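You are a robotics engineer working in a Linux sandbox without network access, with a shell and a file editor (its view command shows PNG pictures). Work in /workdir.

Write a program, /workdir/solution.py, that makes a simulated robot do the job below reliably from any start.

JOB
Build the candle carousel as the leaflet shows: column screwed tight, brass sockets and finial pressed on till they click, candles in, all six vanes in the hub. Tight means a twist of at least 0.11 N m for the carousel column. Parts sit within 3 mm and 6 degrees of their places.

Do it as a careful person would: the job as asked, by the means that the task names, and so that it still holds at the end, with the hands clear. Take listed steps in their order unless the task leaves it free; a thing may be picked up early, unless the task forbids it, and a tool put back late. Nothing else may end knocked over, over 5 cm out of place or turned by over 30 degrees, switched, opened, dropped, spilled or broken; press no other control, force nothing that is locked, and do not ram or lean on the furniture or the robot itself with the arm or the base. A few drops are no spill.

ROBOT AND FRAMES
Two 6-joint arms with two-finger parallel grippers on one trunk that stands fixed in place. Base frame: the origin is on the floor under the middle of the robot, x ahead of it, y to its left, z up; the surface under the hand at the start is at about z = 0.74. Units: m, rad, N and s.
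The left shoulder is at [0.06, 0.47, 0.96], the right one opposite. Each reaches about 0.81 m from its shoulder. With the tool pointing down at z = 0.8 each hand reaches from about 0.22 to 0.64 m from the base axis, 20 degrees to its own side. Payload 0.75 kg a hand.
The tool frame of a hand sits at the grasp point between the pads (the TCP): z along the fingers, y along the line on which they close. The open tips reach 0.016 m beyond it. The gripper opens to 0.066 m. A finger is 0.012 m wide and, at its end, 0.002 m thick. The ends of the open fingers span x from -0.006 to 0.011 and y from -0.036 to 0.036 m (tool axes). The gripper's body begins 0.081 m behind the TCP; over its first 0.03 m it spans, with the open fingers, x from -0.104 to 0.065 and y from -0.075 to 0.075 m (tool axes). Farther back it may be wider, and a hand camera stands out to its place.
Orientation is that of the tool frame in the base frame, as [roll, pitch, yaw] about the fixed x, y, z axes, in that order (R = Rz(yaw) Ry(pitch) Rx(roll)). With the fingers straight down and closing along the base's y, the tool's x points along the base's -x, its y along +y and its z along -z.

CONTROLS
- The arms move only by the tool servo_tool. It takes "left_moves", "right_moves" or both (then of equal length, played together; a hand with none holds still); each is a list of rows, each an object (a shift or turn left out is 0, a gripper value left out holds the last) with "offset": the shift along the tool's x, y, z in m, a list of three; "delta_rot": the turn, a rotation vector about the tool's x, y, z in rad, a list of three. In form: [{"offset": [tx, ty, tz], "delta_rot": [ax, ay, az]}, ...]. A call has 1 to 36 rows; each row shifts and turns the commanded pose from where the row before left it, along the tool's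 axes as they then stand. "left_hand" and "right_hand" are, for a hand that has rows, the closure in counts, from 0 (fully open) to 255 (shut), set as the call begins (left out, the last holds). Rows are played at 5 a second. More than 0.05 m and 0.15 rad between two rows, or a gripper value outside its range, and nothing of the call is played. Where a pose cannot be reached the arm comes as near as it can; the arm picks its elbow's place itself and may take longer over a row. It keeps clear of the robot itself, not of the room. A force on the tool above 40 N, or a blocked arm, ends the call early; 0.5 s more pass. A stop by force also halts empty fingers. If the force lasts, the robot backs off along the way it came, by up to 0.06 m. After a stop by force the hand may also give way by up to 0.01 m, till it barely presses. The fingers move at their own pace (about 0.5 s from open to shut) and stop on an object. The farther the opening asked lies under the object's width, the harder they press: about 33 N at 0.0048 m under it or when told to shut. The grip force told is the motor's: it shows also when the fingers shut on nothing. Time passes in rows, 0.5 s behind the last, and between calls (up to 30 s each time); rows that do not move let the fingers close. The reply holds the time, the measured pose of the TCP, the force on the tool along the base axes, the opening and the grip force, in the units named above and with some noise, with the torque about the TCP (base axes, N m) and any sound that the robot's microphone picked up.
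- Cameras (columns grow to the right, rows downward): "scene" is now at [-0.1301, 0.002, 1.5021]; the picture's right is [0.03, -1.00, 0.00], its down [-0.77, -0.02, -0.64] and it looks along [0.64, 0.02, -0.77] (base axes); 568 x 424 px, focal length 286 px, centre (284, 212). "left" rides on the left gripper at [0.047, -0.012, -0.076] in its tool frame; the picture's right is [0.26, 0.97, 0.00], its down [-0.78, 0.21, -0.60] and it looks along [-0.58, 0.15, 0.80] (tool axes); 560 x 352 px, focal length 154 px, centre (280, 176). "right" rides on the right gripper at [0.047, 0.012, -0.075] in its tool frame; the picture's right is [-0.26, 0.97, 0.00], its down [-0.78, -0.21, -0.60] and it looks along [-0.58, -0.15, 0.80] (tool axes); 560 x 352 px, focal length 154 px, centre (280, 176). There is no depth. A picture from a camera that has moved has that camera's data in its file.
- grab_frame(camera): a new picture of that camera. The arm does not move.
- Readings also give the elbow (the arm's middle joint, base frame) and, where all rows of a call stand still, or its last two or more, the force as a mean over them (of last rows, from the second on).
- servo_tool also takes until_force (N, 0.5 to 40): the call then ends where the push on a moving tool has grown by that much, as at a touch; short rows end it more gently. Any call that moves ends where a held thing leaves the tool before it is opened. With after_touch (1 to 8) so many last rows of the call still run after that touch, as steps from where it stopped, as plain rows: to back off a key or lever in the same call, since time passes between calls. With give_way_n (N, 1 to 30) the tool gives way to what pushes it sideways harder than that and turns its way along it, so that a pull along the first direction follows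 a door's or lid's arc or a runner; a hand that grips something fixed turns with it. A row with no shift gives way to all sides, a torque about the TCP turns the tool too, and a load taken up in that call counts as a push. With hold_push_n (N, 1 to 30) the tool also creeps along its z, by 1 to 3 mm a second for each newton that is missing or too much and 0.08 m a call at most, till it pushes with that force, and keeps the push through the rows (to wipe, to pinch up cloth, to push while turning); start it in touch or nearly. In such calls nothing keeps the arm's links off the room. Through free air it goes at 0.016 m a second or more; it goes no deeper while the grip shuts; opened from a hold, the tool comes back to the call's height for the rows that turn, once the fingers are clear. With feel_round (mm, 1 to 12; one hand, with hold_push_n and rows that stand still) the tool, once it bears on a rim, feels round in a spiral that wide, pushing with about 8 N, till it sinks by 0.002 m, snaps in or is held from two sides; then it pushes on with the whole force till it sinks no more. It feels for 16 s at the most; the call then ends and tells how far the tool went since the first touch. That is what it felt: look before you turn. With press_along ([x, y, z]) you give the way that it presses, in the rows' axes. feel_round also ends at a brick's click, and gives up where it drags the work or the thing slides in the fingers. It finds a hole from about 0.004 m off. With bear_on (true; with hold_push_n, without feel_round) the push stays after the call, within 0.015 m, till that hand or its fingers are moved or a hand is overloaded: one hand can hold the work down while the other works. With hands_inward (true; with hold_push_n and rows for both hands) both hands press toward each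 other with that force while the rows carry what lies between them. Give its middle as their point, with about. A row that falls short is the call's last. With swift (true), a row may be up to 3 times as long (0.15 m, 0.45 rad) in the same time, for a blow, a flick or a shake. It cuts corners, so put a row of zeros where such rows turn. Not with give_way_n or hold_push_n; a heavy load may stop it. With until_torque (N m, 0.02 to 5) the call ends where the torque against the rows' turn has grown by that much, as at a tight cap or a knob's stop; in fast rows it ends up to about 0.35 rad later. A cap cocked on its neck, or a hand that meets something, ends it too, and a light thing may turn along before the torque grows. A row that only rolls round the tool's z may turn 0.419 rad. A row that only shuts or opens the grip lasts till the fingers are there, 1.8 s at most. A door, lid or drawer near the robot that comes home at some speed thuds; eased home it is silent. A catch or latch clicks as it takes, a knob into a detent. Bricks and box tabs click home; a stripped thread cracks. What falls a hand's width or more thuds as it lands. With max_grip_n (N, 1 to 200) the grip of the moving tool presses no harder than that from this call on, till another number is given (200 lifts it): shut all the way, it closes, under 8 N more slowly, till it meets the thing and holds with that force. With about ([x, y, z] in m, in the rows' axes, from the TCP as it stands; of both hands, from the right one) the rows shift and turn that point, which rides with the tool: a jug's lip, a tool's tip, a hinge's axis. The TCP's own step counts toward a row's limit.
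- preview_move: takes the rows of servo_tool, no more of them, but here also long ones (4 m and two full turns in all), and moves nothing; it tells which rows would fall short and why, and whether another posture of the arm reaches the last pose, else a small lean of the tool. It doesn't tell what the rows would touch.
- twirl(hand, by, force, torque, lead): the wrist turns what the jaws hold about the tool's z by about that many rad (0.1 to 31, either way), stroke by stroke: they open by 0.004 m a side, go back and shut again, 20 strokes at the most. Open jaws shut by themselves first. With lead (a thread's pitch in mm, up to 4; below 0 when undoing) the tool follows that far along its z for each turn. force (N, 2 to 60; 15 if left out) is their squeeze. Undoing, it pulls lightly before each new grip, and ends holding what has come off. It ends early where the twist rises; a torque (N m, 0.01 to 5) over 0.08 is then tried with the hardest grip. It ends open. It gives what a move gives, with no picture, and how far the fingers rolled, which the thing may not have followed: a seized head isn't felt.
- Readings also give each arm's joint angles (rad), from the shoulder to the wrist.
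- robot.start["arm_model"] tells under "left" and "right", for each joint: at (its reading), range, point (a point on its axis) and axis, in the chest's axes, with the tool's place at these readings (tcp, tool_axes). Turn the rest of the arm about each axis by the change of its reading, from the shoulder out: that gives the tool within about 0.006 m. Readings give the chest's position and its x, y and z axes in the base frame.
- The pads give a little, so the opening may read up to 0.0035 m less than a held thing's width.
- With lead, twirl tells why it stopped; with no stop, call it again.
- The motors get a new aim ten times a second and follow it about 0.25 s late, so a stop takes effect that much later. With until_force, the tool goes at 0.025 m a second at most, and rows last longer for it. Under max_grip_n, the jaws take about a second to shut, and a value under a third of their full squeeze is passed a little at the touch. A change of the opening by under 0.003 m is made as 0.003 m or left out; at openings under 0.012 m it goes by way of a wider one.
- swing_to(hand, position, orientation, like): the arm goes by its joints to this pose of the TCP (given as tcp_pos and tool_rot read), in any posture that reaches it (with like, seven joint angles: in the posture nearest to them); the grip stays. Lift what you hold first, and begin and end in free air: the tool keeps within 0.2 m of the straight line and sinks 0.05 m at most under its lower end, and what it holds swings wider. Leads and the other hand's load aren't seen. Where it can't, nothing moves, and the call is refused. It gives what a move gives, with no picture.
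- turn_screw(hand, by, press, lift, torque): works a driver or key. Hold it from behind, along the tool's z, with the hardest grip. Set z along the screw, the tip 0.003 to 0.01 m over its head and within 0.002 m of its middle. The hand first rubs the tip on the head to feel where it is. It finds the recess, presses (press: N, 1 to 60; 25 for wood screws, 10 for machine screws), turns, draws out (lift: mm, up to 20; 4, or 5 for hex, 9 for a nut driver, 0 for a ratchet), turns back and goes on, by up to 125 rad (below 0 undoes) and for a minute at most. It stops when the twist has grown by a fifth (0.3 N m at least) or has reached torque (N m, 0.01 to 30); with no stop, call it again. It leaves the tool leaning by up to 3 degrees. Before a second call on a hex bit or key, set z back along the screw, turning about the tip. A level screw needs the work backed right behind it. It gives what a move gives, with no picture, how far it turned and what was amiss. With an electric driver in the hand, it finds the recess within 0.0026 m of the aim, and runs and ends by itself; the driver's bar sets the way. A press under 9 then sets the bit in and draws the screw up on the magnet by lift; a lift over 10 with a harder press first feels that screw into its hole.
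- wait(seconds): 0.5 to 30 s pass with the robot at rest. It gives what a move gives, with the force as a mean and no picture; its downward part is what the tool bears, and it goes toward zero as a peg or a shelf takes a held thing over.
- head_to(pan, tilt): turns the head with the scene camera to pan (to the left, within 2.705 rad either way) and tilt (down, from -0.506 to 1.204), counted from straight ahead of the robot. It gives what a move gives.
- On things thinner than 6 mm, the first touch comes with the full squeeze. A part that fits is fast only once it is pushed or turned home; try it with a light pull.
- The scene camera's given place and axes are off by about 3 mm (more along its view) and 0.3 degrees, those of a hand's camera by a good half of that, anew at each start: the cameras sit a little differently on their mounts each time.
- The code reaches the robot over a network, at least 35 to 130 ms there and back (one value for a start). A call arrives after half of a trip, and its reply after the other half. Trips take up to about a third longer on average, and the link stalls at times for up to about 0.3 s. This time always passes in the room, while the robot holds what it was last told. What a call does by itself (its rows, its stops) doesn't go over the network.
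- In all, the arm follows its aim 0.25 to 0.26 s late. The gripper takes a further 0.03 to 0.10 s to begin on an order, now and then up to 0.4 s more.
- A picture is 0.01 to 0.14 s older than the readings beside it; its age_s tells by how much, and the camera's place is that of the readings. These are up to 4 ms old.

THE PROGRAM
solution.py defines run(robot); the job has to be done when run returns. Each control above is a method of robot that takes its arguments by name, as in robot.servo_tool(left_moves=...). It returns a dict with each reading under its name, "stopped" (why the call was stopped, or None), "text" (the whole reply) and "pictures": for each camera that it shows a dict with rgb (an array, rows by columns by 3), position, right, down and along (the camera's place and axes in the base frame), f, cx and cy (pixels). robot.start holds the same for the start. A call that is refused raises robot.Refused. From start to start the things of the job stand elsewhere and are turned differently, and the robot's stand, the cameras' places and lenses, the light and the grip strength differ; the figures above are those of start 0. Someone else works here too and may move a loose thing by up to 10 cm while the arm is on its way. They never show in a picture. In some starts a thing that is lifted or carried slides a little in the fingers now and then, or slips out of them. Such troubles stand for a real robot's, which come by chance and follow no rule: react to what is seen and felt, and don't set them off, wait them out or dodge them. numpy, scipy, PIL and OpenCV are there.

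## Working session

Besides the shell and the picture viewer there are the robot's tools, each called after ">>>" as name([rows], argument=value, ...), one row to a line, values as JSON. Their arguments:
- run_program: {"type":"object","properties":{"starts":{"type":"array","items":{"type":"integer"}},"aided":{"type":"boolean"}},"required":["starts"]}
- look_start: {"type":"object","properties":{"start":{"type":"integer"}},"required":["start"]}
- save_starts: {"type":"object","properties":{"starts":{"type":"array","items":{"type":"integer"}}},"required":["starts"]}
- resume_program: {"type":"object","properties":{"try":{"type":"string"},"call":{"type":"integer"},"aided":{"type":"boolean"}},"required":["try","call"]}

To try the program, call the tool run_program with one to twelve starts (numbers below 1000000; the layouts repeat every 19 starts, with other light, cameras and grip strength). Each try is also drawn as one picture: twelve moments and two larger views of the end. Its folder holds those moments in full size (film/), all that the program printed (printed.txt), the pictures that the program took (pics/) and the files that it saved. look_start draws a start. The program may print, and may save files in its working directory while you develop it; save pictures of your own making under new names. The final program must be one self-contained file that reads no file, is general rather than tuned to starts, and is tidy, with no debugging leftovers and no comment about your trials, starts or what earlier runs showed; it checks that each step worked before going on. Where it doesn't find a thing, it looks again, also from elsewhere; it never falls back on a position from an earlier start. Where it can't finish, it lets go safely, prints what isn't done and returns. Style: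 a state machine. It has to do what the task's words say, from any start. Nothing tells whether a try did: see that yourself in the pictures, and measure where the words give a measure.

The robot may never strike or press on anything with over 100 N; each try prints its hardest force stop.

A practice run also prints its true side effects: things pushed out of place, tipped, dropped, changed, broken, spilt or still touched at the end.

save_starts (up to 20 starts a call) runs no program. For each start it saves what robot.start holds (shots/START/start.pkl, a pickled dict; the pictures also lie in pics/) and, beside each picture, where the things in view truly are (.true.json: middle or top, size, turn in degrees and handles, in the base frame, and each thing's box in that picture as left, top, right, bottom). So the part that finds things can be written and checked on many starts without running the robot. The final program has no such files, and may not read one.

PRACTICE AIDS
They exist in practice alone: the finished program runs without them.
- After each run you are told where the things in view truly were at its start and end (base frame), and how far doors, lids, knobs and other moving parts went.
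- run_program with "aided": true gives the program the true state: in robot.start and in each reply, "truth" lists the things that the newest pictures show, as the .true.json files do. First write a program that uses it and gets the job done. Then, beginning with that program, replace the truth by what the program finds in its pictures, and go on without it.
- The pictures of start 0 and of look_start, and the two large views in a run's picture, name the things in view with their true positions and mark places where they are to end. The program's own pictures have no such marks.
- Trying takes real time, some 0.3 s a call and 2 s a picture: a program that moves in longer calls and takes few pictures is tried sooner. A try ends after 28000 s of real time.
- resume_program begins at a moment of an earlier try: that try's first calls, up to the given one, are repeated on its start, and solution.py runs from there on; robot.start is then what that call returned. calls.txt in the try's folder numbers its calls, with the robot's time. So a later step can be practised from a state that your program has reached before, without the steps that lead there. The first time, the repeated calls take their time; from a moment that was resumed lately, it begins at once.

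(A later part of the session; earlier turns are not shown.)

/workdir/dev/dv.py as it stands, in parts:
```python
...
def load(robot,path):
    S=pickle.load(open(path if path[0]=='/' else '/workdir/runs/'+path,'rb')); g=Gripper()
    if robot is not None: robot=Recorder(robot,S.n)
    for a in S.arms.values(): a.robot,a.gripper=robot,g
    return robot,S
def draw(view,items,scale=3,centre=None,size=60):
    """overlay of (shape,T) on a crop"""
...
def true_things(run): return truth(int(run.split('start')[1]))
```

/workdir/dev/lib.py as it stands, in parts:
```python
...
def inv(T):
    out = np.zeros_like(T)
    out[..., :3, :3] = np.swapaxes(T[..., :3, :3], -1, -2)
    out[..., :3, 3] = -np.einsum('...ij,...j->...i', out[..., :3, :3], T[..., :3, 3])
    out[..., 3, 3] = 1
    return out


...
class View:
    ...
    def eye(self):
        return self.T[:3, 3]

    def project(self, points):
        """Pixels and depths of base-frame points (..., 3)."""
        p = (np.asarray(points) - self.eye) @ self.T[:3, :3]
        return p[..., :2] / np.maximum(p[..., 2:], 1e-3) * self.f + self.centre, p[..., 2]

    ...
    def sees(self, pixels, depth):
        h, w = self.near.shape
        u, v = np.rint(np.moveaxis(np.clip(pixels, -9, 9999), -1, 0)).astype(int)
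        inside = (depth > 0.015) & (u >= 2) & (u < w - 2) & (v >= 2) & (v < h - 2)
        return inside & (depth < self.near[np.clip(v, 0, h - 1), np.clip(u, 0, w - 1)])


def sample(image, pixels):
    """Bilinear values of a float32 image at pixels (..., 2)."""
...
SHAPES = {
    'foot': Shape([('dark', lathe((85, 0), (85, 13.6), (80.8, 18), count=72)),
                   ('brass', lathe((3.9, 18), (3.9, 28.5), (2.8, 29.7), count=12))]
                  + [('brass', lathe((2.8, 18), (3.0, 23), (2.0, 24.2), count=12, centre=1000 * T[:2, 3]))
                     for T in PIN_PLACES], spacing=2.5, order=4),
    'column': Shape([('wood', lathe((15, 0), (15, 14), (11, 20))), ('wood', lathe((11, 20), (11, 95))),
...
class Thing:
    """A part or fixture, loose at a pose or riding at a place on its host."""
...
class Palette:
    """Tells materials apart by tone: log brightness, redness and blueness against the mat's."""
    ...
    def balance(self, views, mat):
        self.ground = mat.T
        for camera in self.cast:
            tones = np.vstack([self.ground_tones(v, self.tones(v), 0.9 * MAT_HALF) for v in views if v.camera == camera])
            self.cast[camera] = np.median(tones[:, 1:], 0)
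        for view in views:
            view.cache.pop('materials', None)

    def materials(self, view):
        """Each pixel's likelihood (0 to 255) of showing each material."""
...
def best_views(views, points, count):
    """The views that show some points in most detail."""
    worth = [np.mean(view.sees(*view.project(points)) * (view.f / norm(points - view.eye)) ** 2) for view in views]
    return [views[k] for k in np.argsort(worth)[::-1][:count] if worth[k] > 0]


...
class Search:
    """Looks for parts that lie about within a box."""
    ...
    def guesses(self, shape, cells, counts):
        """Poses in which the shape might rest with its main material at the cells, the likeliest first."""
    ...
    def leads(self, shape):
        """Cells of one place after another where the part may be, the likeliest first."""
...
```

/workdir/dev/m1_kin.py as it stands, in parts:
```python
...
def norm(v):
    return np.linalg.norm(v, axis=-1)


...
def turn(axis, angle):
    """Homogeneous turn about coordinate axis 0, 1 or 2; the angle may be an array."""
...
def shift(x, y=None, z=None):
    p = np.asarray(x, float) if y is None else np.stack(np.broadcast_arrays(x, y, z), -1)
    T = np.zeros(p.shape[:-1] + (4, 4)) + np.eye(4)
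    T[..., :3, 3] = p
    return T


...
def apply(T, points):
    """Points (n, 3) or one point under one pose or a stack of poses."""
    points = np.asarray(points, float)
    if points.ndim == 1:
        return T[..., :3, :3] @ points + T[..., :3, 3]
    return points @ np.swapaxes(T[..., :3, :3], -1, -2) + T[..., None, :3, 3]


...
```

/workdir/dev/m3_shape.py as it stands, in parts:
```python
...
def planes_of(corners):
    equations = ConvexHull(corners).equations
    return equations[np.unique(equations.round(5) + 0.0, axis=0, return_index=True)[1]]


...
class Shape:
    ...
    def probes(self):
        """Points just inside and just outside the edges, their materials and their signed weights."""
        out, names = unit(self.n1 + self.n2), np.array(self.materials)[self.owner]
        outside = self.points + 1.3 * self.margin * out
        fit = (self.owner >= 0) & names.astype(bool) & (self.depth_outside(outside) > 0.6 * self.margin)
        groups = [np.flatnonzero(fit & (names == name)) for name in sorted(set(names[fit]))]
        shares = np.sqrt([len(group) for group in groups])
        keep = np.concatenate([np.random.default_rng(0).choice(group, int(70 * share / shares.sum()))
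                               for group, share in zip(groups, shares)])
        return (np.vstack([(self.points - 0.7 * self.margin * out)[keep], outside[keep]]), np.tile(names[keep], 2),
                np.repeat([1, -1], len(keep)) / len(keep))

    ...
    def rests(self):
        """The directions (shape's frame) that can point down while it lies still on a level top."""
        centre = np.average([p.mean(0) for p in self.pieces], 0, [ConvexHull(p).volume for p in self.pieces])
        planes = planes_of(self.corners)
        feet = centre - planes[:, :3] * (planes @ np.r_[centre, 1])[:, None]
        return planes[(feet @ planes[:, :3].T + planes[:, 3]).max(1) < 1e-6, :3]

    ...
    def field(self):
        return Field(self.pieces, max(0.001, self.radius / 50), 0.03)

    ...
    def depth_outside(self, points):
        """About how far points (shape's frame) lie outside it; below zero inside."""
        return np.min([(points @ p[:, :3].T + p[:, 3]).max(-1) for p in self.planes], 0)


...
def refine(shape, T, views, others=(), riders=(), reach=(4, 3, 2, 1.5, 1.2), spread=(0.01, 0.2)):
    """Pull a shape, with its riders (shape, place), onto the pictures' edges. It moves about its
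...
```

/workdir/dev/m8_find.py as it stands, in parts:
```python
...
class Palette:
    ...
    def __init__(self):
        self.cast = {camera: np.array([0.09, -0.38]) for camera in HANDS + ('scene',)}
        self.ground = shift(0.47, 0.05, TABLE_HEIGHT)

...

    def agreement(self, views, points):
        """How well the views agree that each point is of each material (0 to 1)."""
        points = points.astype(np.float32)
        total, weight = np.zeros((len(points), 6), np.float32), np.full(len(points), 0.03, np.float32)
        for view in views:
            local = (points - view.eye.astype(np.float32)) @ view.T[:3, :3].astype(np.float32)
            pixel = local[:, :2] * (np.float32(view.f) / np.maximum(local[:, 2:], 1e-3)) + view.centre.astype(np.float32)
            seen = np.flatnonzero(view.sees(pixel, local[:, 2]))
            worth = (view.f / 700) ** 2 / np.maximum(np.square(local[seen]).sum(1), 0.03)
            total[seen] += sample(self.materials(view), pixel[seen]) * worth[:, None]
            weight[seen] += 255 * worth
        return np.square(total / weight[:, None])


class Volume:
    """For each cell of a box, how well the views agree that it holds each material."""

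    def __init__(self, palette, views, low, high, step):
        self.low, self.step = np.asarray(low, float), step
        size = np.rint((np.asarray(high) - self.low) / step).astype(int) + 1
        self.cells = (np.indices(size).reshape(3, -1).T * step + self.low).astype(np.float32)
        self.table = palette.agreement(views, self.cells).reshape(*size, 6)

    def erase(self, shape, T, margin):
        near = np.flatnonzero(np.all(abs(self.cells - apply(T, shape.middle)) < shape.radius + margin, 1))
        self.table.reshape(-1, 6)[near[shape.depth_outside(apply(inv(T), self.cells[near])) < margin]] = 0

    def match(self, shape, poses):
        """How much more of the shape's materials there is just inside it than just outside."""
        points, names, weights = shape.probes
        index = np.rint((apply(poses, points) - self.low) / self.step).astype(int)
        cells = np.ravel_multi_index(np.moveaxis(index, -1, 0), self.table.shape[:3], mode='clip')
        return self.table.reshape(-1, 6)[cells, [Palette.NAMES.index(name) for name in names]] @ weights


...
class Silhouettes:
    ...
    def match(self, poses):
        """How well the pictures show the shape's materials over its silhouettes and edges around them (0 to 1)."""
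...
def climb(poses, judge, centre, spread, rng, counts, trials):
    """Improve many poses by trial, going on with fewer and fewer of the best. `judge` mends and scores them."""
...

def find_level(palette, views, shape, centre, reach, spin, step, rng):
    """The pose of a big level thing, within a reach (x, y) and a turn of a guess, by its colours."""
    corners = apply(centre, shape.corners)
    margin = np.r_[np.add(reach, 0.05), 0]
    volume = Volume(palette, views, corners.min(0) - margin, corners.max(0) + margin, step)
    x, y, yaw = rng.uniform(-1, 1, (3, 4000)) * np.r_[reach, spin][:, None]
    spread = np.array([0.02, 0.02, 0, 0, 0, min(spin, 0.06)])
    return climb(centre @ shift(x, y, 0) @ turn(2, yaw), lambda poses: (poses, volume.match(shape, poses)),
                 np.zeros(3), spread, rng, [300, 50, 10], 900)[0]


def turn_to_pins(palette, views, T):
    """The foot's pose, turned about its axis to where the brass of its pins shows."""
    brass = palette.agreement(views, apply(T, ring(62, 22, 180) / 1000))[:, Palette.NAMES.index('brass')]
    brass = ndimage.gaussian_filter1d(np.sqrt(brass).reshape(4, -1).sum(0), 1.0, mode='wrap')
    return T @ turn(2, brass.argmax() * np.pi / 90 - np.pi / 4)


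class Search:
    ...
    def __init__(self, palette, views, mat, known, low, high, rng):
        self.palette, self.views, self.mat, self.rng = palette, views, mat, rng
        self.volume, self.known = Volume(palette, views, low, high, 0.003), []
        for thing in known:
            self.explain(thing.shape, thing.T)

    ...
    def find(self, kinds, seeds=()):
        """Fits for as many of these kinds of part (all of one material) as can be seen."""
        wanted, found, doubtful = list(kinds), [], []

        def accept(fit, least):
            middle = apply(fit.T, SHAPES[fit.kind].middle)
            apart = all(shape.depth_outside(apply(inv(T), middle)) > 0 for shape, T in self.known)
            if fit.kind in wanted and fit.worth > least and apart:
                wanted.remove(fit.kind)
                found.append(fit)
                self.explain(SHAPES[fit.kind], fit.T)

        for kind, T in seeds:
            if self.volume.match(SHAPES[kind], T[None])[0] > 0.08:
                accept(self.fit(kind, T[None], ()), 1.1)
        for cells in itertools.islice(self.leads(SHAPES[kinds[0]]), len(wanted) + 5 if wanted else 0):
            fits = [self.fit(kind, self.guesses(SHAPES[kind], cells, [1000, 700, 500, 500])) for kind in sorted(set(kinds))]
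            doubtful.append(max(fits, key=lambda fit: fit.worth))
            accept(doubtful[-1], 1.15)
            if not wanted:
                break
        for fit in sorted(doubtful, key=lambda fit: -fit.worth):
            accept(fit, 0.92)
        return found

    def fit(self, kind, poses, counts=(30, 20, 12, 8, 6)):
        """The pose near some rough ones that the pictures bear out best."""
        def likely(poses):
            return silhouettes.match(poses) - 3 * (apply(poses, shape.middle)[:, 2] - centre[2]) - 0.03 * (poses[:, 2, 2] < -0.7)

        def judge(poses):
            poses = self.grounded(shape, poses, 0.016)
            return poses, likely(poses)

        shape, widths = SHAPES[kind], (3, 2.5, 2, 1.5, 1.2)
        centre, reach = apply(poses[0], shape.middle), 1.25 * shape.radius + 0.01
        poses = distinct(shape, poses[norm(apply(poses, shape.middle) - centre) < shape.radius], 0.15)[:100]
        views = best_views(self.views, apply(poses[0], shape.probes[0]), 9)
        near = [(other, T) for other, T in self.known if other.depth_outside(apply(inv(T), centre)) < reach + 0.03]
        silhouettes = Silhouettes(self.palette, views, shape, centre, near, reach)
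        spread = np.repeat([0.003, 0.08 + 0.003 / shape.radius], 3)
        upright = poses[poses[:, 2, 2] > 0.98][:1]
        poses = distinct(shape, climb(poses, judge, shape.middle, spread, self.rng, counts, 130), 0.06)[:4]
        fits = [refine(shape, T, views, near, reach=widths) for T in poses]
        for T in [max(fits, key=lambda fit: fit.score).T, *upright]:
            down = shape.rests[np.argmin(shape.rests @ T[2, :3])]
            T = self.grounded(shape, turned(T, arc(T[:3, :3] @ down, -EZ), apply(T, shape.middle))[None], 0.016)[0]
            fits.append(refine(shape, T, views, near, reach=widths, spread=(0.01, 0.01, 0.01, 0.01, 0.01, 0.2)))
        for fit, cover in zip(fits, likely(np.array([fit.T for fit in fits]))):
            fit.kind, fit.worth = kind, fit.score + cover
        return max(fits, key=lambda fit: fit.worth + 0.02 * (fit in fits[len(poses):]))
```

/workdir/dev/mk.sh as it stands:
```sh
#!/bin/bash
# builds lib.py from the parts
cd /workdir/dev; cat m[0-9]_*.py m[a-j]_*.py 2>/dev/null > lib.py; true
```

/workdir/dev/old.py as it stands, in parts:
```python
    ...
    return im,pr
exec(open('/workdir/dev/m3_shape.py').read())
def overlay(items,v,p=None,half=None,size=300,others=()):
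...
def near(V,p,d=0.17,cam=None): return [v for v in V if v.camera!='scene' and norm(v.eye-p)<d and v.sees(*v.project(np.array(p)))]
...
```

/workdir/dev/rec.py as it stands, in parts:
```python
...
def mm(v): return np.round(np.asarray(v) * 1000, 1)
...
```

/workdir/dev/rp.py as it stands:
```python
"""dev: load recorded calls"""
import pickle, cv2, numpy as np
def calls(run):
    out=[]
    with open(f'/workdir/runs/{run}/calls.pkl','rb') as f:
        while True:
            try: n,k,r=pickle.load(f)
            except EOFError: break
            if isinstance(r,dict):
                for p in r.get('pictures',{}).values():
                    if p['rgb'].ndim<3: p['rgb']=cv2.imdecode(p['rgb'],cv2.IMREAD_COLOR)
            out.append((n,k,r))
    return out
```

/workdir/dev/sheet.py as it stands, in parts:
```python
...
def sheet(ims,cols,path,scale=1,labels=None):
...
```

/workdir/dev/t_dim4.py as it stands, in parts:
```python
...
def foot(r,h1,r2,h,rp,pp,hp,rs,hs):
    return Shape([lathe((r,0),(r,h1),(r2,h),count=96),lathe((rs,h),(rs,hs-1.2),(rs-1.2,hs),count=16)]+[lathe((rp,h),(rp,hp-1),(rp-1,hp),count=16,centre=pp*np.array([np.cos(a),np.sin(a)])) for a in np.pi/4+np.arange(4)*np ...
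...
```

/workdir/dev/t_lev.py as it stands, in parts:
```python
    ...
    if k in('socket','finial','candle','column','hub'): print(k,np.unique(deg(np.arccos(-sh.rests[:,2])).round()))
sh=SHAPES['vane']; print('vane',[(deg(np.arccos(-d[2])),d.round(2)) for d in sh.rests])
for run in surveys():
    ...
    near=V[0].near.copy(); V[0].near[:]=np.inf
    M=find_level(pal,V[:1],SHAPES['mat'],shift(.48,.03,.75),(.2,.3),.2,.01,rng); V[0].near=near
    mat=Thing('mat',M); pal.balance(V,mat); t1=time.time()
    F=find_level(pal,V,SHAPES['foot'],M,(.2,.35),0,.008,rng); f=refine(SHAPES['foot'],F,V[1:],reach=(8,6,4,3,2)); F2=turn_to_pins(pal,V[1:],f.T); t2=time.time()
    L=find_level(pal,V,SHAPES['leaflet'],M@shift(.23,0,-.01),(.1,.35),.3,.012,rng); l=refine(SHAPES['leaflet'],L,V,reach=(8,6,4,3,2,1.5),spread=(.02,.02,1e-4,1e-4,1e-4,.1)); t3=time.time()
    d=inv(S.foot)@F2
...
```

View /workdir/v/a.png

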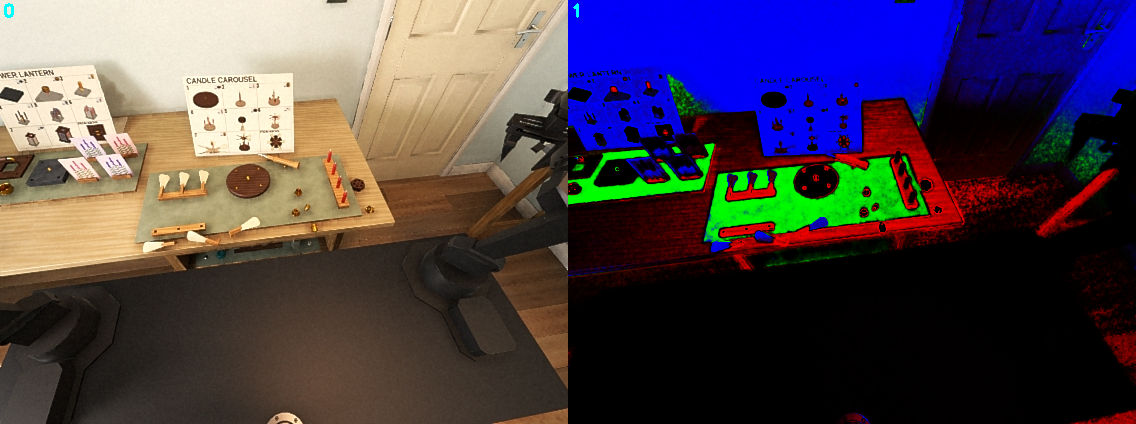

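```bash
cd /workdir/dev; python3 - <<'EOF'
s=open('m3_shape.py').read()
s=s.replace("        centre = np.average([p.mean(0) for p in self.pieces], 0, [ConvexHull(p).volume for p in self.pieces])\n        planes = planes_of(self.corners)\n","        planes, centre = planes_of(self.corners), np.argwhere(self.field.table <= 0).mean(0) * self.field.step + self.field.low\n")
s=s.replace("        shares = np.sqrt([len(group) for group in groups])\n","        shares, count = np.sqrt([len(group) for group in groups]), 70 if self.radius < 0.1 else 300\n")
s=s.replace("int(70 * share / shares.sum())","int(count * share / shares.sum())")
open('m3_shape.py','w').write(s)
s=open('m8_find.py').read()
a=s.index("def find_level("); b=s.index("def turn_to_pins")
s=s[:a]+'''def find_level(palette, views, shape, guess, reach, spin, rng):
    """A fit for a big level thing, within a reach (x, y) and a turn of a guess."""
    corners, margin = apply(guess, shape.corners), np.r_[np.add(reach, 0.05), 0]
    volume = Volume(palette, views, corners.min(0) - margin, corners.max(0) + margin, 0.007 + 0.015 * shape.radius)
    fits = []
    for x, y, yaw in rng.uniform(-1, 1, (4, 3, 1500)) * np.r_[reach, spin][:, None]:
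        T = climb(guess @ shift(x, y, 0) @ turn(2, yaw), lambda poses: (poses, volume.match(shape, poses)),
                  np.zeros(3), np.array([0.03, 0.03, 0, 0, 0, min(spin, 0.06)]), rng, [100, 30, 10], 500)[0]
        fits.append(refine(shape, T, views, reach=(10, 8, 6, 4, 3, 2, 1.5), spread=(0.02, 0.02, 1e-4, 1e-4, 1e-4, 0.1)))
        fits[-1].worth = fits[-1].score + volume.match(shape, T[None])[0]
    return max(fits, key=lambda fit: fit.worth)


'''+s[b:]
s=s.replace('''            middle = apply(fit.T, SHAPES[fit.kind].middle)
            apart = all(shape.depth_outside(apply(inv(T), middle)) > 0 for shape, T in self.known)
''','''            skin_ = apply(fit.T, SHAPES[fit.kind].skin)
            apart = all(np.mean(shape.depth_outside(apply(inv(T), skin_)) < 0.001) < 0.35 for shape, T in self.known)
''').replace('skin_','surface')
open('m8_find.py','w').write(s)
s=open('t_lev.py').read()
s=s.replace("(.2,.3),.2,.01,rng);","(.2,.3),.2,rng).T;").replace("F=find_level(pal,V,SHAPES['foot'],M,(.2,.35),0,.008,rng); f=refine(SHAPES['foot'],F,V[1:],reach=(8,6,4,3,2));","f=find_level(pal,V[1:],SHAPES['foot'],M,(.2,.35),0,rng); F=f.T;").replace("L=find_level(pal,V,SHAPES['leaflet'],M@shift(.23,0,-.01),(.1,.35),.3,.012,rng); l=refine(SHAPES['leaflet'],L,V,reach=(8,6,4,3,2,1.5),spread=(.02,.02,1e-4,1e-4,1e-4,.1));","l=find_level(pal,V,SHAPES['leaflet'],M@shift(.23,0,-.01),(.1,.35),.3,rng); pickle.dump(l.T,open(f'data/L_{run}.pkl','wb'));")
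s=s.replace("print('vane',[(deg(np.arccos(-d[2])),d.round(2)) for d in sh.rests])","print('vane',*[d.round(2) for d in sh.rests])")
open('t_lev.py','w').write(s)
EOF
./mk.sh; python3 t_lev.py; (python3 t_det1.py 0 2 > /tmp/d0.txt 2>&1 & python3 t_det1.py 1 2 > /tmp/d1.txt 2>&1; wait; cat /tmp/d0.txt /tmp/d1.txt)
```

```text
column [  0.  91. 180.]
socket [  0.  57. 109. 180.]
candle [  0.  90. 180.]
hub [  0.  90. 180.]
finial [  0.  90. 180.]
vane [-1. -0.  0.] [-0.11  0.99 -0.07] [ 0.  -0.6 -0.8] [ 0.   -0.22  0.98] [ 0.    0.9  -0.44] [ 0.17  0.47 -0.87] [ 1. -0.  0.]
027_start0 mat [-0.  -0.1] 0.0 foot [-0.   0.2] [-0.   0.2 -0.6] 1.1 leaf [215.1 -67.4] 7.0 0.67 [0.3 2.  0.8]
026_start1 mat [0.2 0.2] 0.0 foot [0.1 0.2] [ 0.1  0.2 -0.6] -0.9 leaf [235.4 -38.2] -10.7 0.48 [0.3 2.  0.8]
027_start2 mat [-0.1 -0.2] -0.0 foot [-0.1  0.1] [-0.1  0.1 -0.7] -0.8 leaf [227.2  69.6] -5.8 0.58 [0.3 2.  0.8]
026_start3 mat [ 4.1 -0. ] -0.0 foot [-0.1  0.3] [-0.1  0.3 -0.8] -0.7 leaf [212.7 -31.7] -7.4 0.62 [0.3 2.  0.8]
026_start4 mat [0.1 0.6] 0.0 foot [0.  0.2] [ 0.   0.2 -0.6] -0.8 leaf [204.7   0.9] -0.4 0.62 [0.3 2.  0.8]
027_start5 mat [ 0.1 -0.1] 0.0 foot [-0.1  0.1] [-0.1  0.1 -0.5] -0.9 leaf [232.8  50.5] -9.7 0.66 [0.3 2.  0.8]
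026_start7 mat [-0.5  0.1] -0.2 foot [-0.1  0.2] [-0.1  0.2 -0.8] 1.2 leaf [221.5 -19.5] 1.7 0.65 [0.3 2.  0.8]
027_start8 mat [-0.1  0.3] 0.0 foot [-0.1  0.2] [-0.1  0.2 -0.5] 1.1 leaf [222.1 -60. ] 1.5 0.59 [0.3 2.  0.8]
026_start9 mat [-0.   0.2] 0.1 foot [0.  0.1] [ 0.   0.1 -0.6] -1.0 leaf [230.5   2.3] 0.7 0.65 [0.3 2.  0.8]
027_start10 mat [ 0.  -0.1] -0.0 foot [-0.   0.1] [-0.   0.1 -0.6] -0.9 leaf [248.8  35.6] 4.6 0.61 [0.3 2.  0.8]
027_start12 mat [0.1 0. ] 0.1 foot [0.  0.2] [ 0.   0.2 -0.6] 1.1 leaf [226.4   4.8] -4.6 0.62 [0.3 2.1 0.8]
027_start13 mat [-0.1  0.1] 0.0 foot [-0.   0.1] [-0.   0.1 -0.5] -0.8 leaf [225.6 -40.3] 9.4 0.59 [0.3 2.1 0.8]
026_start18 mat [1.9 0.4] 0.4 foot [-0.   0.1] [-0.   0.1 -0.6] 1.2 leaf [235.2  36.7] -3.4 0.65 [0.3 2.1 0.8]
027_start0 20 s  |  hub 160  |  candle 153 154 157 164  |  vane 145 148 146 146 148 152  |  column 145  |  socket 158[f90] 145 157 153[s0] 147
027_start2 17 s  |  hub 143  |  candle 117 114 132 137  |  vane 145 136 151 130 140 125  |  column 131  |  socket 124 134[s0] 132 134 122[f90]
026_start4 25 s  |  hub 138  |  candle 131 142 134 151  |  vane 128 138 147 128 145 118  |  column 126  |  socket 140 149 126 135[f90] 141[s0]
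026_start7 25 s  |  hub 137  |  candle 155 151 149 159  |  vane 156 154 144 125 148 127  |  column 140  |  socket 131 138 144[f90] 133[s7] 147
026_start9 17 s  |  hub 153  |  candle 153 154 148 158  |  vane 144 147 146 143 148 125  |  column 119  |  socket 146 153 148[s0] 138[f90] 133
027_start12 19 s  |  hub 124  |  candle 126 115 127 135  |  vane 139 141 150 141 126 125  |  column 125  |  socket 132[s109] 136 130 139 129[f91]
026_start18 23 s  |  hub 162  |  candle 145 139 151 163  |  vane MISSING 137 130 141 130 102  |  column 136  |  socket 154[f90] 148 131[e2 t0/9] 151[s0] 143
026_start1 28 s  |  hub 152  |  candle 143 150 144 151  |  vane 134 136 129 140 116 135  |  column 123  |  socket 149 134 144 134[f90] 109[s117]
026_start3 17 s  |  hub 132  |  candle 135 132 136 144  |  vane 141 152 145 147 146 115  |  column 137  |  socket 145[s0] 142 129 145[f90] 130
027_start5 19 s  |  hub 158  |  candle 146 150 147 154  |  vane 138 138 157 117 144 140  |  column 125  |  socket 150 154 137 136[s0] 153[f90]
027_start8 30 s  |  hub 138  |  candle 126 117 123 135  |  vane 125 127 133 133 131 127  |  column 103  |  socket 131 131 122[s0] 129[f90] 108
027_start10 24 s  |  hub 149  |  candle 134 149 146 154  |  vane 120 125 128 135 132 138  |  column 114  |  socket 136 142[s0] 145[f90] 141 139
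027_start13 20 s  |  hub 148  |  candle 140 135 143 151  |  vane 138 147 157 142 152 102  |  column 128  |  socket 145[s0] 131 144 132 154[f90]
```

```bash
cd /workdir/dev; cp /tmp/D_0*.pkl data/; cat > t_x.py <<'EOF'
from dv import *
ims=[]
for run,name in (('026_start18','vane'),('027_start13','vane')):
    _,S=load(None,f'/workdir/dev/data/S_{run}.pkl'); D=pickle.load(open(f'data/D_{run}.pkl','rb'))
    tr=true_things(run); ft=[t for t in tr if 'foot' in t['name']][0]; off=S.foot[:3,3]-[*ft['centre'][:2],.751]
    for t in tr:
        if name in t['name']:
            c=np.array(t['centre'])+off; k,T,s=min([d for d in D if d[0]==name],key=lambda d:norm(apply(d[1],SHAPES[name].middle)-c)); e=norm(apply(T,SHAPES[name].middle)-c)
            if e>.006 or s<.55:
                print(run,mm(apply(inv(S.mat),c)),t['tilt'],mm(e),s)
                for v in best_views(S.V[1:],c[None],4): ims.append(draw(v,[(SHAPES[d[0]],d[1]) for d in D if norm(d[1][:3,3]-c)<.15],2,c,70))
sheet(ims[:12],4,'/workdir/v/a.png')
EOF
python3 t_x.py
```

```text
026_start18 [-61.2 405.    0.3] 85 3.3 0.4778902816699346
026_start18 [172.5 153.9   0.3] 85 137.9 0.6510349446891169
```

View /workdir/v/a.png

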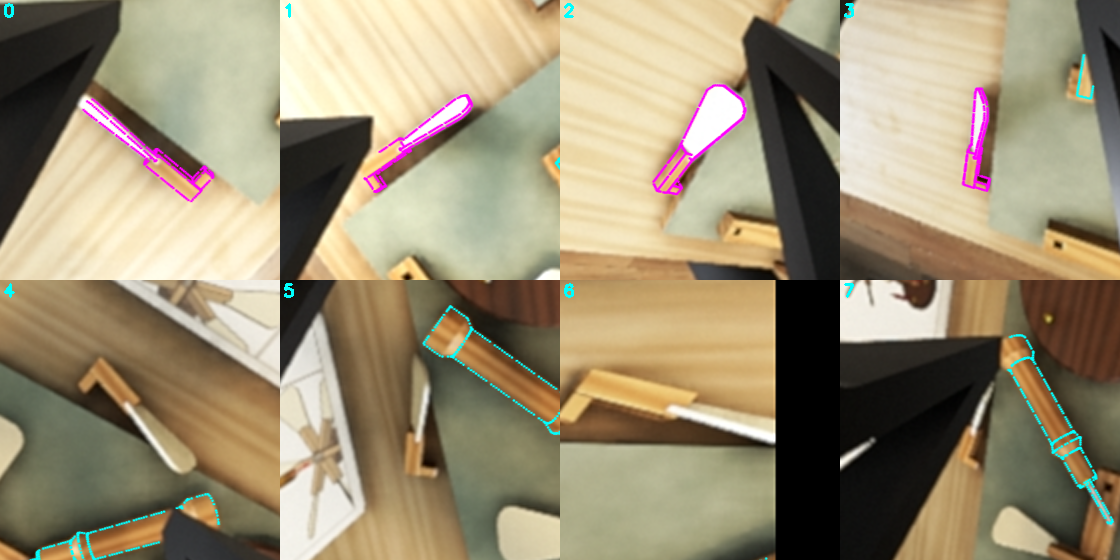

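```bash
cd /workdir/dev; cat > t_x.py <<'EOF'
from dv import *
run='026_start18'
_,S=load(None,f'/workdir/dev/data/S_{run}.pkl'); D=pickle.load(open(f'data/D_{run}.pkl','rb')); V=S.V; mat=Thing('mat',S.mat); pal=Palette(); pal.balance(V,mat); rng=np.random.default_rng(0)
c=mat.T[:3,3]; known=[Thing('racks',np.eye(4),mat),Thing('foot',S.foot),Thing('other kit',np.eye(4),mat),Thing('leaflet',pickle.load(open(f'data/L_{run}.pkl','rb')))]+[Thing(k,T) for k,T,s in D]
se=Search(pal,V[1:],mat,known,c+[-.24,-.6,-.009],c+[.29,.58,.039],rng); sh=SHAPES['vane']
p=apply(S.mat,[.1725,.154,0]); near=norm(se.volume.cells-p)<.06; print('max cream near',se.volume.table.reshape(-1,6)[near].max(0))
for cells in itertools.islice(se.leads(sh),6):
    g=se.guesses(sh,cells,[1000,700,500,500]); f=se.fit('vane',g); print(mm(apply(inv(S.mat),cells.mean(0))),se.volume.match(sh,g[:1]).round(2),mm(apply(inv(S.mat)@f.T,sh.middle)),(-f.T[2,:3]).round(2),round(f.worth,2),round(f.score,2))
ims=[]
for v in best_views(V[1:],p[None],4):
    x,y=v.project(p)[0].astype(int); sl=np.s_[max(y-60,0):y+60,max(x-60,0):x+60]; ims+=[np.ascontiguousarray(v.rgb[sl]),np.ascontiguousarray(pal.materials(v)[sl][...,[1,0,5]])]
sheet([cv2.resize(i,(240,240)) for i in ims],4,'/workdir/v/a.png')
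EOF
python3 t_x.py
```

```text
max cream near [0.9833 0.6617 0.2855 0.     0.0281 0.8906]
[236.2  97.8  10.4] [0.17] [231.4 158.1  -0.1] [ 0.    0.9  -0.44] 0.5 0.15
[ 286.  -499.8   38.4] [0.18] [ 287.6 -478.9   -7.5] [ 0.14  0.68 -0.72] 0.4 0.16
[239.7 139.9  11.1] [0.18] [203.3 157.1   6.4] [-0.25 -0.97  0.06] 0.43 0.13
[247.1 134.4  20.7] [0.17] [234.3 156.6   2.3] [-0.11  0.99 -0.07] 0.5 0.15
[249.9 201.4  21.8] [0.16] [214.7 215.    7.6] [-0.2  -0.96 -0.21] 0.43 0.15
[243.3 189.5   9.5] [0.18] [221.1  98.1   3.3] [-0.   -0.59 -0.81] 0.29 0.12
```

View /workdir/v/a.png

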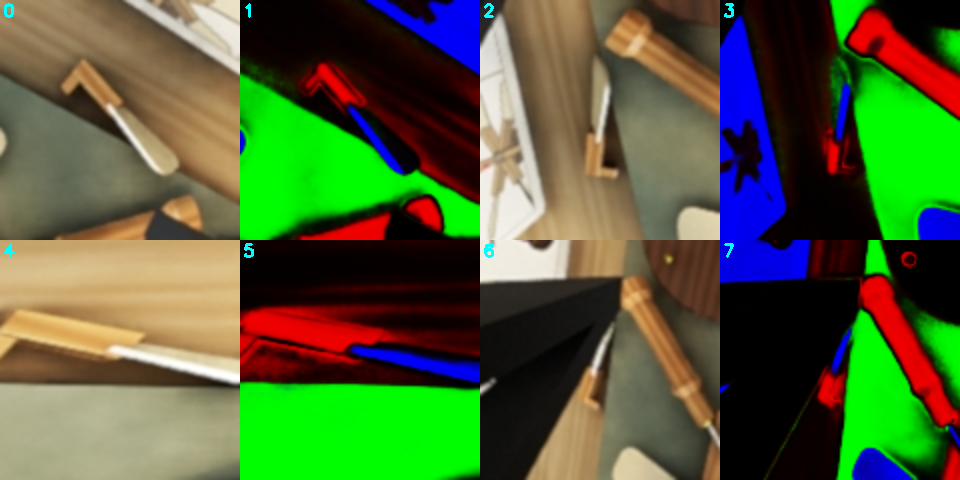

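```bash
cd /workdir/dev; python3 - <<'EOF'
s=open('m8_find.py').read()
a=s.index("    def agreement("); b=s.index("class Volume:")
s=s[:a]+'''    def agreement(self, views, points, known=()):
        """How well the views agree that each point is of each material (0 to 1), leaving known things aside."""
        points = points.astype(np.float32)
        total, weight = np.zeros((len(points), 6), np.float32), np.full((len(points), 6), 0.03, np.float32)
        for view in views:
            local = (points - view.eye.astype(np.float32)) @ view.T[:3, :3].astype(np.float32)
            pixel = local[:, :2] * (np.float32(view.f) / np.maximum(local[:, 2:], 1e-3)) + view.centre.astype(np.float32)
            seen = np.flatnonzero(view.sees(pixel, local[:, 2]))
            free = np.ones((6,) + view.near.shape, np.uint8)
            for thing in known:
                for piece, name in zip(thing.shape.pieces, thing.shape.materials):
                    corners, depth = view.project(apply(thing.T, piece))
                    if name and depth.min() > 0.01:
                        cv2.fillConvexPoly(free[self.NAMES.index(name)], cv2.convexHull(np.rint(corners).astype(np.int32)), 0)
            u, v = np.rint(pixel[seen]).astype(int).T
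            worth = free[:, v, u].T * ((view.f / 700) ** 2 / np.maximum(np.square(local[seen]).sum(1), 0.03))[:, None]
            total[seen] += sample(self.materials(view), pixel[seen]) * worth
            weight[seen] += 255 * worth
        return np.square(total / weight)


'''+s[b:]
s=s.replace("def __init__(self, palette, views, low, high, step):","def __init__(self, palette, views, low, high, step, known=()):").replace("palette.agreement(views, self.cells)","palette.agreement(views, self.cells, known)").replace("Volume(palette, views, low, high, 0.003), []","Volume(palette, views, low, high, 0.003, known), []")
open('m8_find.py','w').write(s)
EOF
./mk.sh; (python3 t_det1.py 0 2 > /tmp/d0.txt 2>&1 & python3 t_det1.py 1 2 > /tmp/d1.txt 2>&1; wait; cat /tmp/d0.txt /tmp/d1.txt | sed 's/  */ /g')
```

```text
027_start0 21 s | hub 160 | candle 153 154 157 164 | vane 145 148 146 146 148 152 | column 146 | socket 158[f90] 156 147 145 127[s57]
027_start2 21 s | hub 143 | candle 117 114 132 137 | vane 145 136 151 137 129 125 | column 130 | socket 134[s0] 124 132 134 121[f90]
026_start4 26 s | hub 138 | candle 131 142 134 151 | vane MISSING 128 138 147 144 126 | column 122 | socket 140 148 127 135[f90] 141[s0]
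026_start7 22 s | hub 140 | candle 155 151 149 159 | vane 156 154 127 148 125 143 | column 140 | socket 119[e3 t109/0] 137 132[s6] 144[f90] 148
026_start9 18 s | hub 152 | candle 153 154 148 158 | vane 144 147 146 143 148 125 | column 119 | socket 146 153 150[s0] 132 139[f90]
027_start12 33 s | hub 124 | candle 126 115 127 135 | vane MISSING 139 141 150 125 142 | column 124 | socket 132[s109] 138 130 140 129[f93]
026_start18 30 s | hub 162 | candle 145 139 151 163 | vane MISSING 137 130 141 131 102 | column 139 | socket 153[f90] 148 131[e2 t0/9] 150[s0] 122
026_start1 24 s | hub 152 | candle 143 150 144 151 | vane 134 136 129 140 116 136 | column 122 | socket 148 134 134[f90] 145 125[s0]
026_start3 23 s | hub 132 | candle 135 132 136 144 | vane 141 152 145 147 143 118 | column 137 | socket 145[s0] 145[f90] 130 142 129
027_start5 26 s | hub 158 | candle 146 150 147 154 | vane MISSING 138 138 157 117 140 | column 128 | socket 150 154 138 153[f90] 135[s0]
027_start8 33 s | hub 138 | candle 126 117 123 135 | vane 125 127 133 133 127 129 | column 104 | socket MISSING 131 131 121[s0] 114
027_start10 31 s | hub 149 | candle 134 149 146 154 | vane 120 125 128 135 132 136 | column 131 | socket 136 142[s0] 145[f90] 120[e2 t122/0] 139
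027_start13 30 s | hub 148 | candle 140 135 143 151 | vane 138 147 157 142 152 102 | column 129 | socket 145[s0] 137 144 132 154[f90]
```

```bash
cd /workdir/dev; python3 - <<'EOF'
s=open('m8_find.py').read()
s=s.replace('''            worth = free[:, v, u].T * ((view.f / 700) ** 2 / np.maximum(np.square(local[seen]).sum(1), 0.03))[:, None]
            total[seen] += sample(self.materials(view), pixel[seen]) * worth
            weight[seen] += 255 * worth
''','''            worth = (view.f / 700) ** 2 / np.maximum(np.square(local[seen]).sum(1, keepdims=True), 0.03)
            total[seen] += sample(self.materials(view), pixel[seen]) * free[:, v, u].T * worth
            weight[seen] += (155 + 100 * free[:, v, u].T) * worth
''')
s=s.replace("                        cv2.fillConvexPoly(free[self.NAMES.index(name)], cv2.convexHull(np.rint(corners).astype(np.int32)), 0)\n","""                        outline, layer = cv2.convexHull(np.rint(corners).astype(np.int32)), free[self.NAMES.index(name)]
                        cv2.polylines(cv2.fillConvexPoly(layer, outline, 0), [outline], True, 0, 3)
""")
s=s.replace('''        upright = poses[poses[:, 2, 2] > 0.98][:1]
''','''        upright = shift(centre - shape.middle) @ turn(2, np.arange(6) * 0.17)
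        upright = climb(upright, judge, shape.middle, spread * [1, 1, 1, 0, 0, 1], self.rng, (6, 3, 2), 24)[:shape.radius < 0.045]
''')
s=s.replace("len(wanted) + 5 if","len(wanted) + 8 if")
open('m8_find.py','w').write(s)
EOF
./mk.sh; (python3 t_det1.py 0 2 > /tmp/d0.txt 2>&1 & python3 t_det1.py 1 2 > /tmp/d1.txt 2>&1; wait; cat /tmp/d0.txt /tmp/d1.txt | sed 's/  */ /g')
```

```text
Traceback (most recent call last):
 File "/workdir/dev/t_det1.py", line 9, in <module>
 F=se.find(kinds,[(kinds[0],mat.T@T) for T in RACK_PLACES.get(kinds[0],[])])
 File "/workdir/dev/lib.py", line 1293, in find
 fits = [self.fit(kind, self.guesses(SHAPES[kind], cells, [1000, 700, 500, 500])) for kind in sorted(set(kinds))]
 ~~~~~~~~^^^^^^^^^^^^^^^^^^^^^^^^^^^^^^^^^^^^^^^^^^^^^^^^^^^^^^^^^^^^^^^^
 File "/workdir/dev/lib.py", line 1319, in fit
 upright = climb(upright, judge, shape.middle, spread * [1, 1, 1, 0, 0, 1], self.rng, (6, 3, 2), 24)[:shape.radius < 0.045]
 ~~~~~~~~~~~~~~~~~~~~~~~~~~~~~~~~~~~~~~~~~~~~~~~~~~~~~~~~~~~~~~~~~~~~~~~~~~~~~~~~~~~~~~~~~^^^^^^^^^^^^^^^^^^^^^^^
TypeError: slice indices must be integers or None or have an __index__ method
Traceback (most recent call last):
 File "/workdir/dev/t_det1.py", line 9, in <module>
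 F=se.find(kinds,[(kinds[0],mat.T@T) for T in RACK_PLACES.get(kinds[0],[])])
 File "/workdir/dev/lib.py", line 1293, in find
 fits = [self.fit(kind, self.guesses(SHAPES[kind], cells, [1000, 700, 500, 500])) for kind in sorted(set(kinds))]
 ~~~~~~~~^^^^^^^^^^^^^^^^^^^^^^^^^^^^^^^^^^^^^^^^^^^^^^^^^^^^^^^^^^^^^^^^
 File "/workdir/dev/lib.py", line 1319, in fit
 upright = climb(upright, judge, shape.middle, spread * [1, 1, 1, 0, 0, 1], self.rng, (6, 3, 2), 24)[:shape.radius < 0.045]
 ~~~~~~~~~~~~~~~~~~~~~~~~~~~~~~~~~~~~~~~~~~~~~~~~~~~~~~~~~~~~~~~~~~~~~~~~~~~~~~~~~~~~~~~~~^^^^^^^^^^^^^^^^^^^^^^^
TypeError: slice indices must be integers or None or have an __index__ method
```

```bash
cd /workdir/dev; python3 - <<'EOF'
s=open('m8_find.py').read()
s=s.replace("[:shape.radius < 0.045]","[0]").replace(".T, *upright]:",".T, upright]:")
open('m8_find.py','w').write(s)
EOF
./mk.sh; (python3 t_det1.py 0 2 > /tmp/d0.txt 2>&1 & python3 t_det1.py 1 2 > /tmp/d1.txt 2>&1; wait; cat /tmp/d0.txt /tmp/d1.txt | sed 's/  */ /g')
```

```text
027_start0 26 s | hub 160 | candle 153 154 157 164 | vane 145 148 146 146 148 154 | column 145 | socket 158[f90] 156 145 148 153[s0]
027_start2 30 s | hub 143 | candle 117 114 132 137 | vane 145 136 151 124 137 130 | column 130 | socket 134[s0] 124 132 134 122[f90]
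026_start4 30 s | hub 139 | candle 131 142 134 151 | vane 128 138 147 144 129 119 | column 126 | socket 141 148 140[s0] 128 135[f90]
026_start7 30 s | hub 140 | candle 155 151 149 159 | vane 156 154 124 127 144 149 | column 139 | socket 140 122[e2 t57/9] 133[s8] 144[f90] 148
026_start9 26 s | hub 153 | candle 153 154 148 158 | vane 144 147 146 143 148 126 | column 118 | socket 148 153 149[s0] 132 138[f90]
027_start12 28 s | hub 124 | candle 126 115 127 135 | vane 139 141 150 126 140 129 | column 126 | socket 132[s109] 138 129 139 127[f90]
026_start18 41 s | hub 162 | candle 145 139 151 162 | vane 137 130 141 130 106 103 | column 137 | socket 161[f90] 149 151[s0] 136[e3 t1/9] 144
026_start1 29 s | hub 152 | candle 143 150 144 151 | vane 134 136 129 140 135 116 | column 123 | socket 148 133 145 134[f90] 126[s0]
026_start3 27 s | hub 132 | candle 135 132 136 144 | vane 141 152 145 147 146 116 | column 137 | socket 145[s0] 130 142 129 145[f90]
027_start5 44 s | hub 158 | candle 146 150 147 154 | vane 138 138 157 117 140 143 | column 126 | socket 150 154 137 139[s0] 153[f90]
027_start8 58 s | hub 138 | candle 126 117 123 135 | vane 125 127 133 133 128 127 | column 104 | socket 132 132 122[s0] 128[f90] 114
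027_start10 41 s | hub 149 | candle 134 149 146 154 | vane 120 125 128 135 132 137 | column 115 | socket 136 142[s0] 145[f90] 141 139
027_start13 35 s | hub 148 | candle 140 135 143 151 | vane 138 147 157 142 151 101 | column 128 | socket 145[s0] 137 143 132 154[f90]
```

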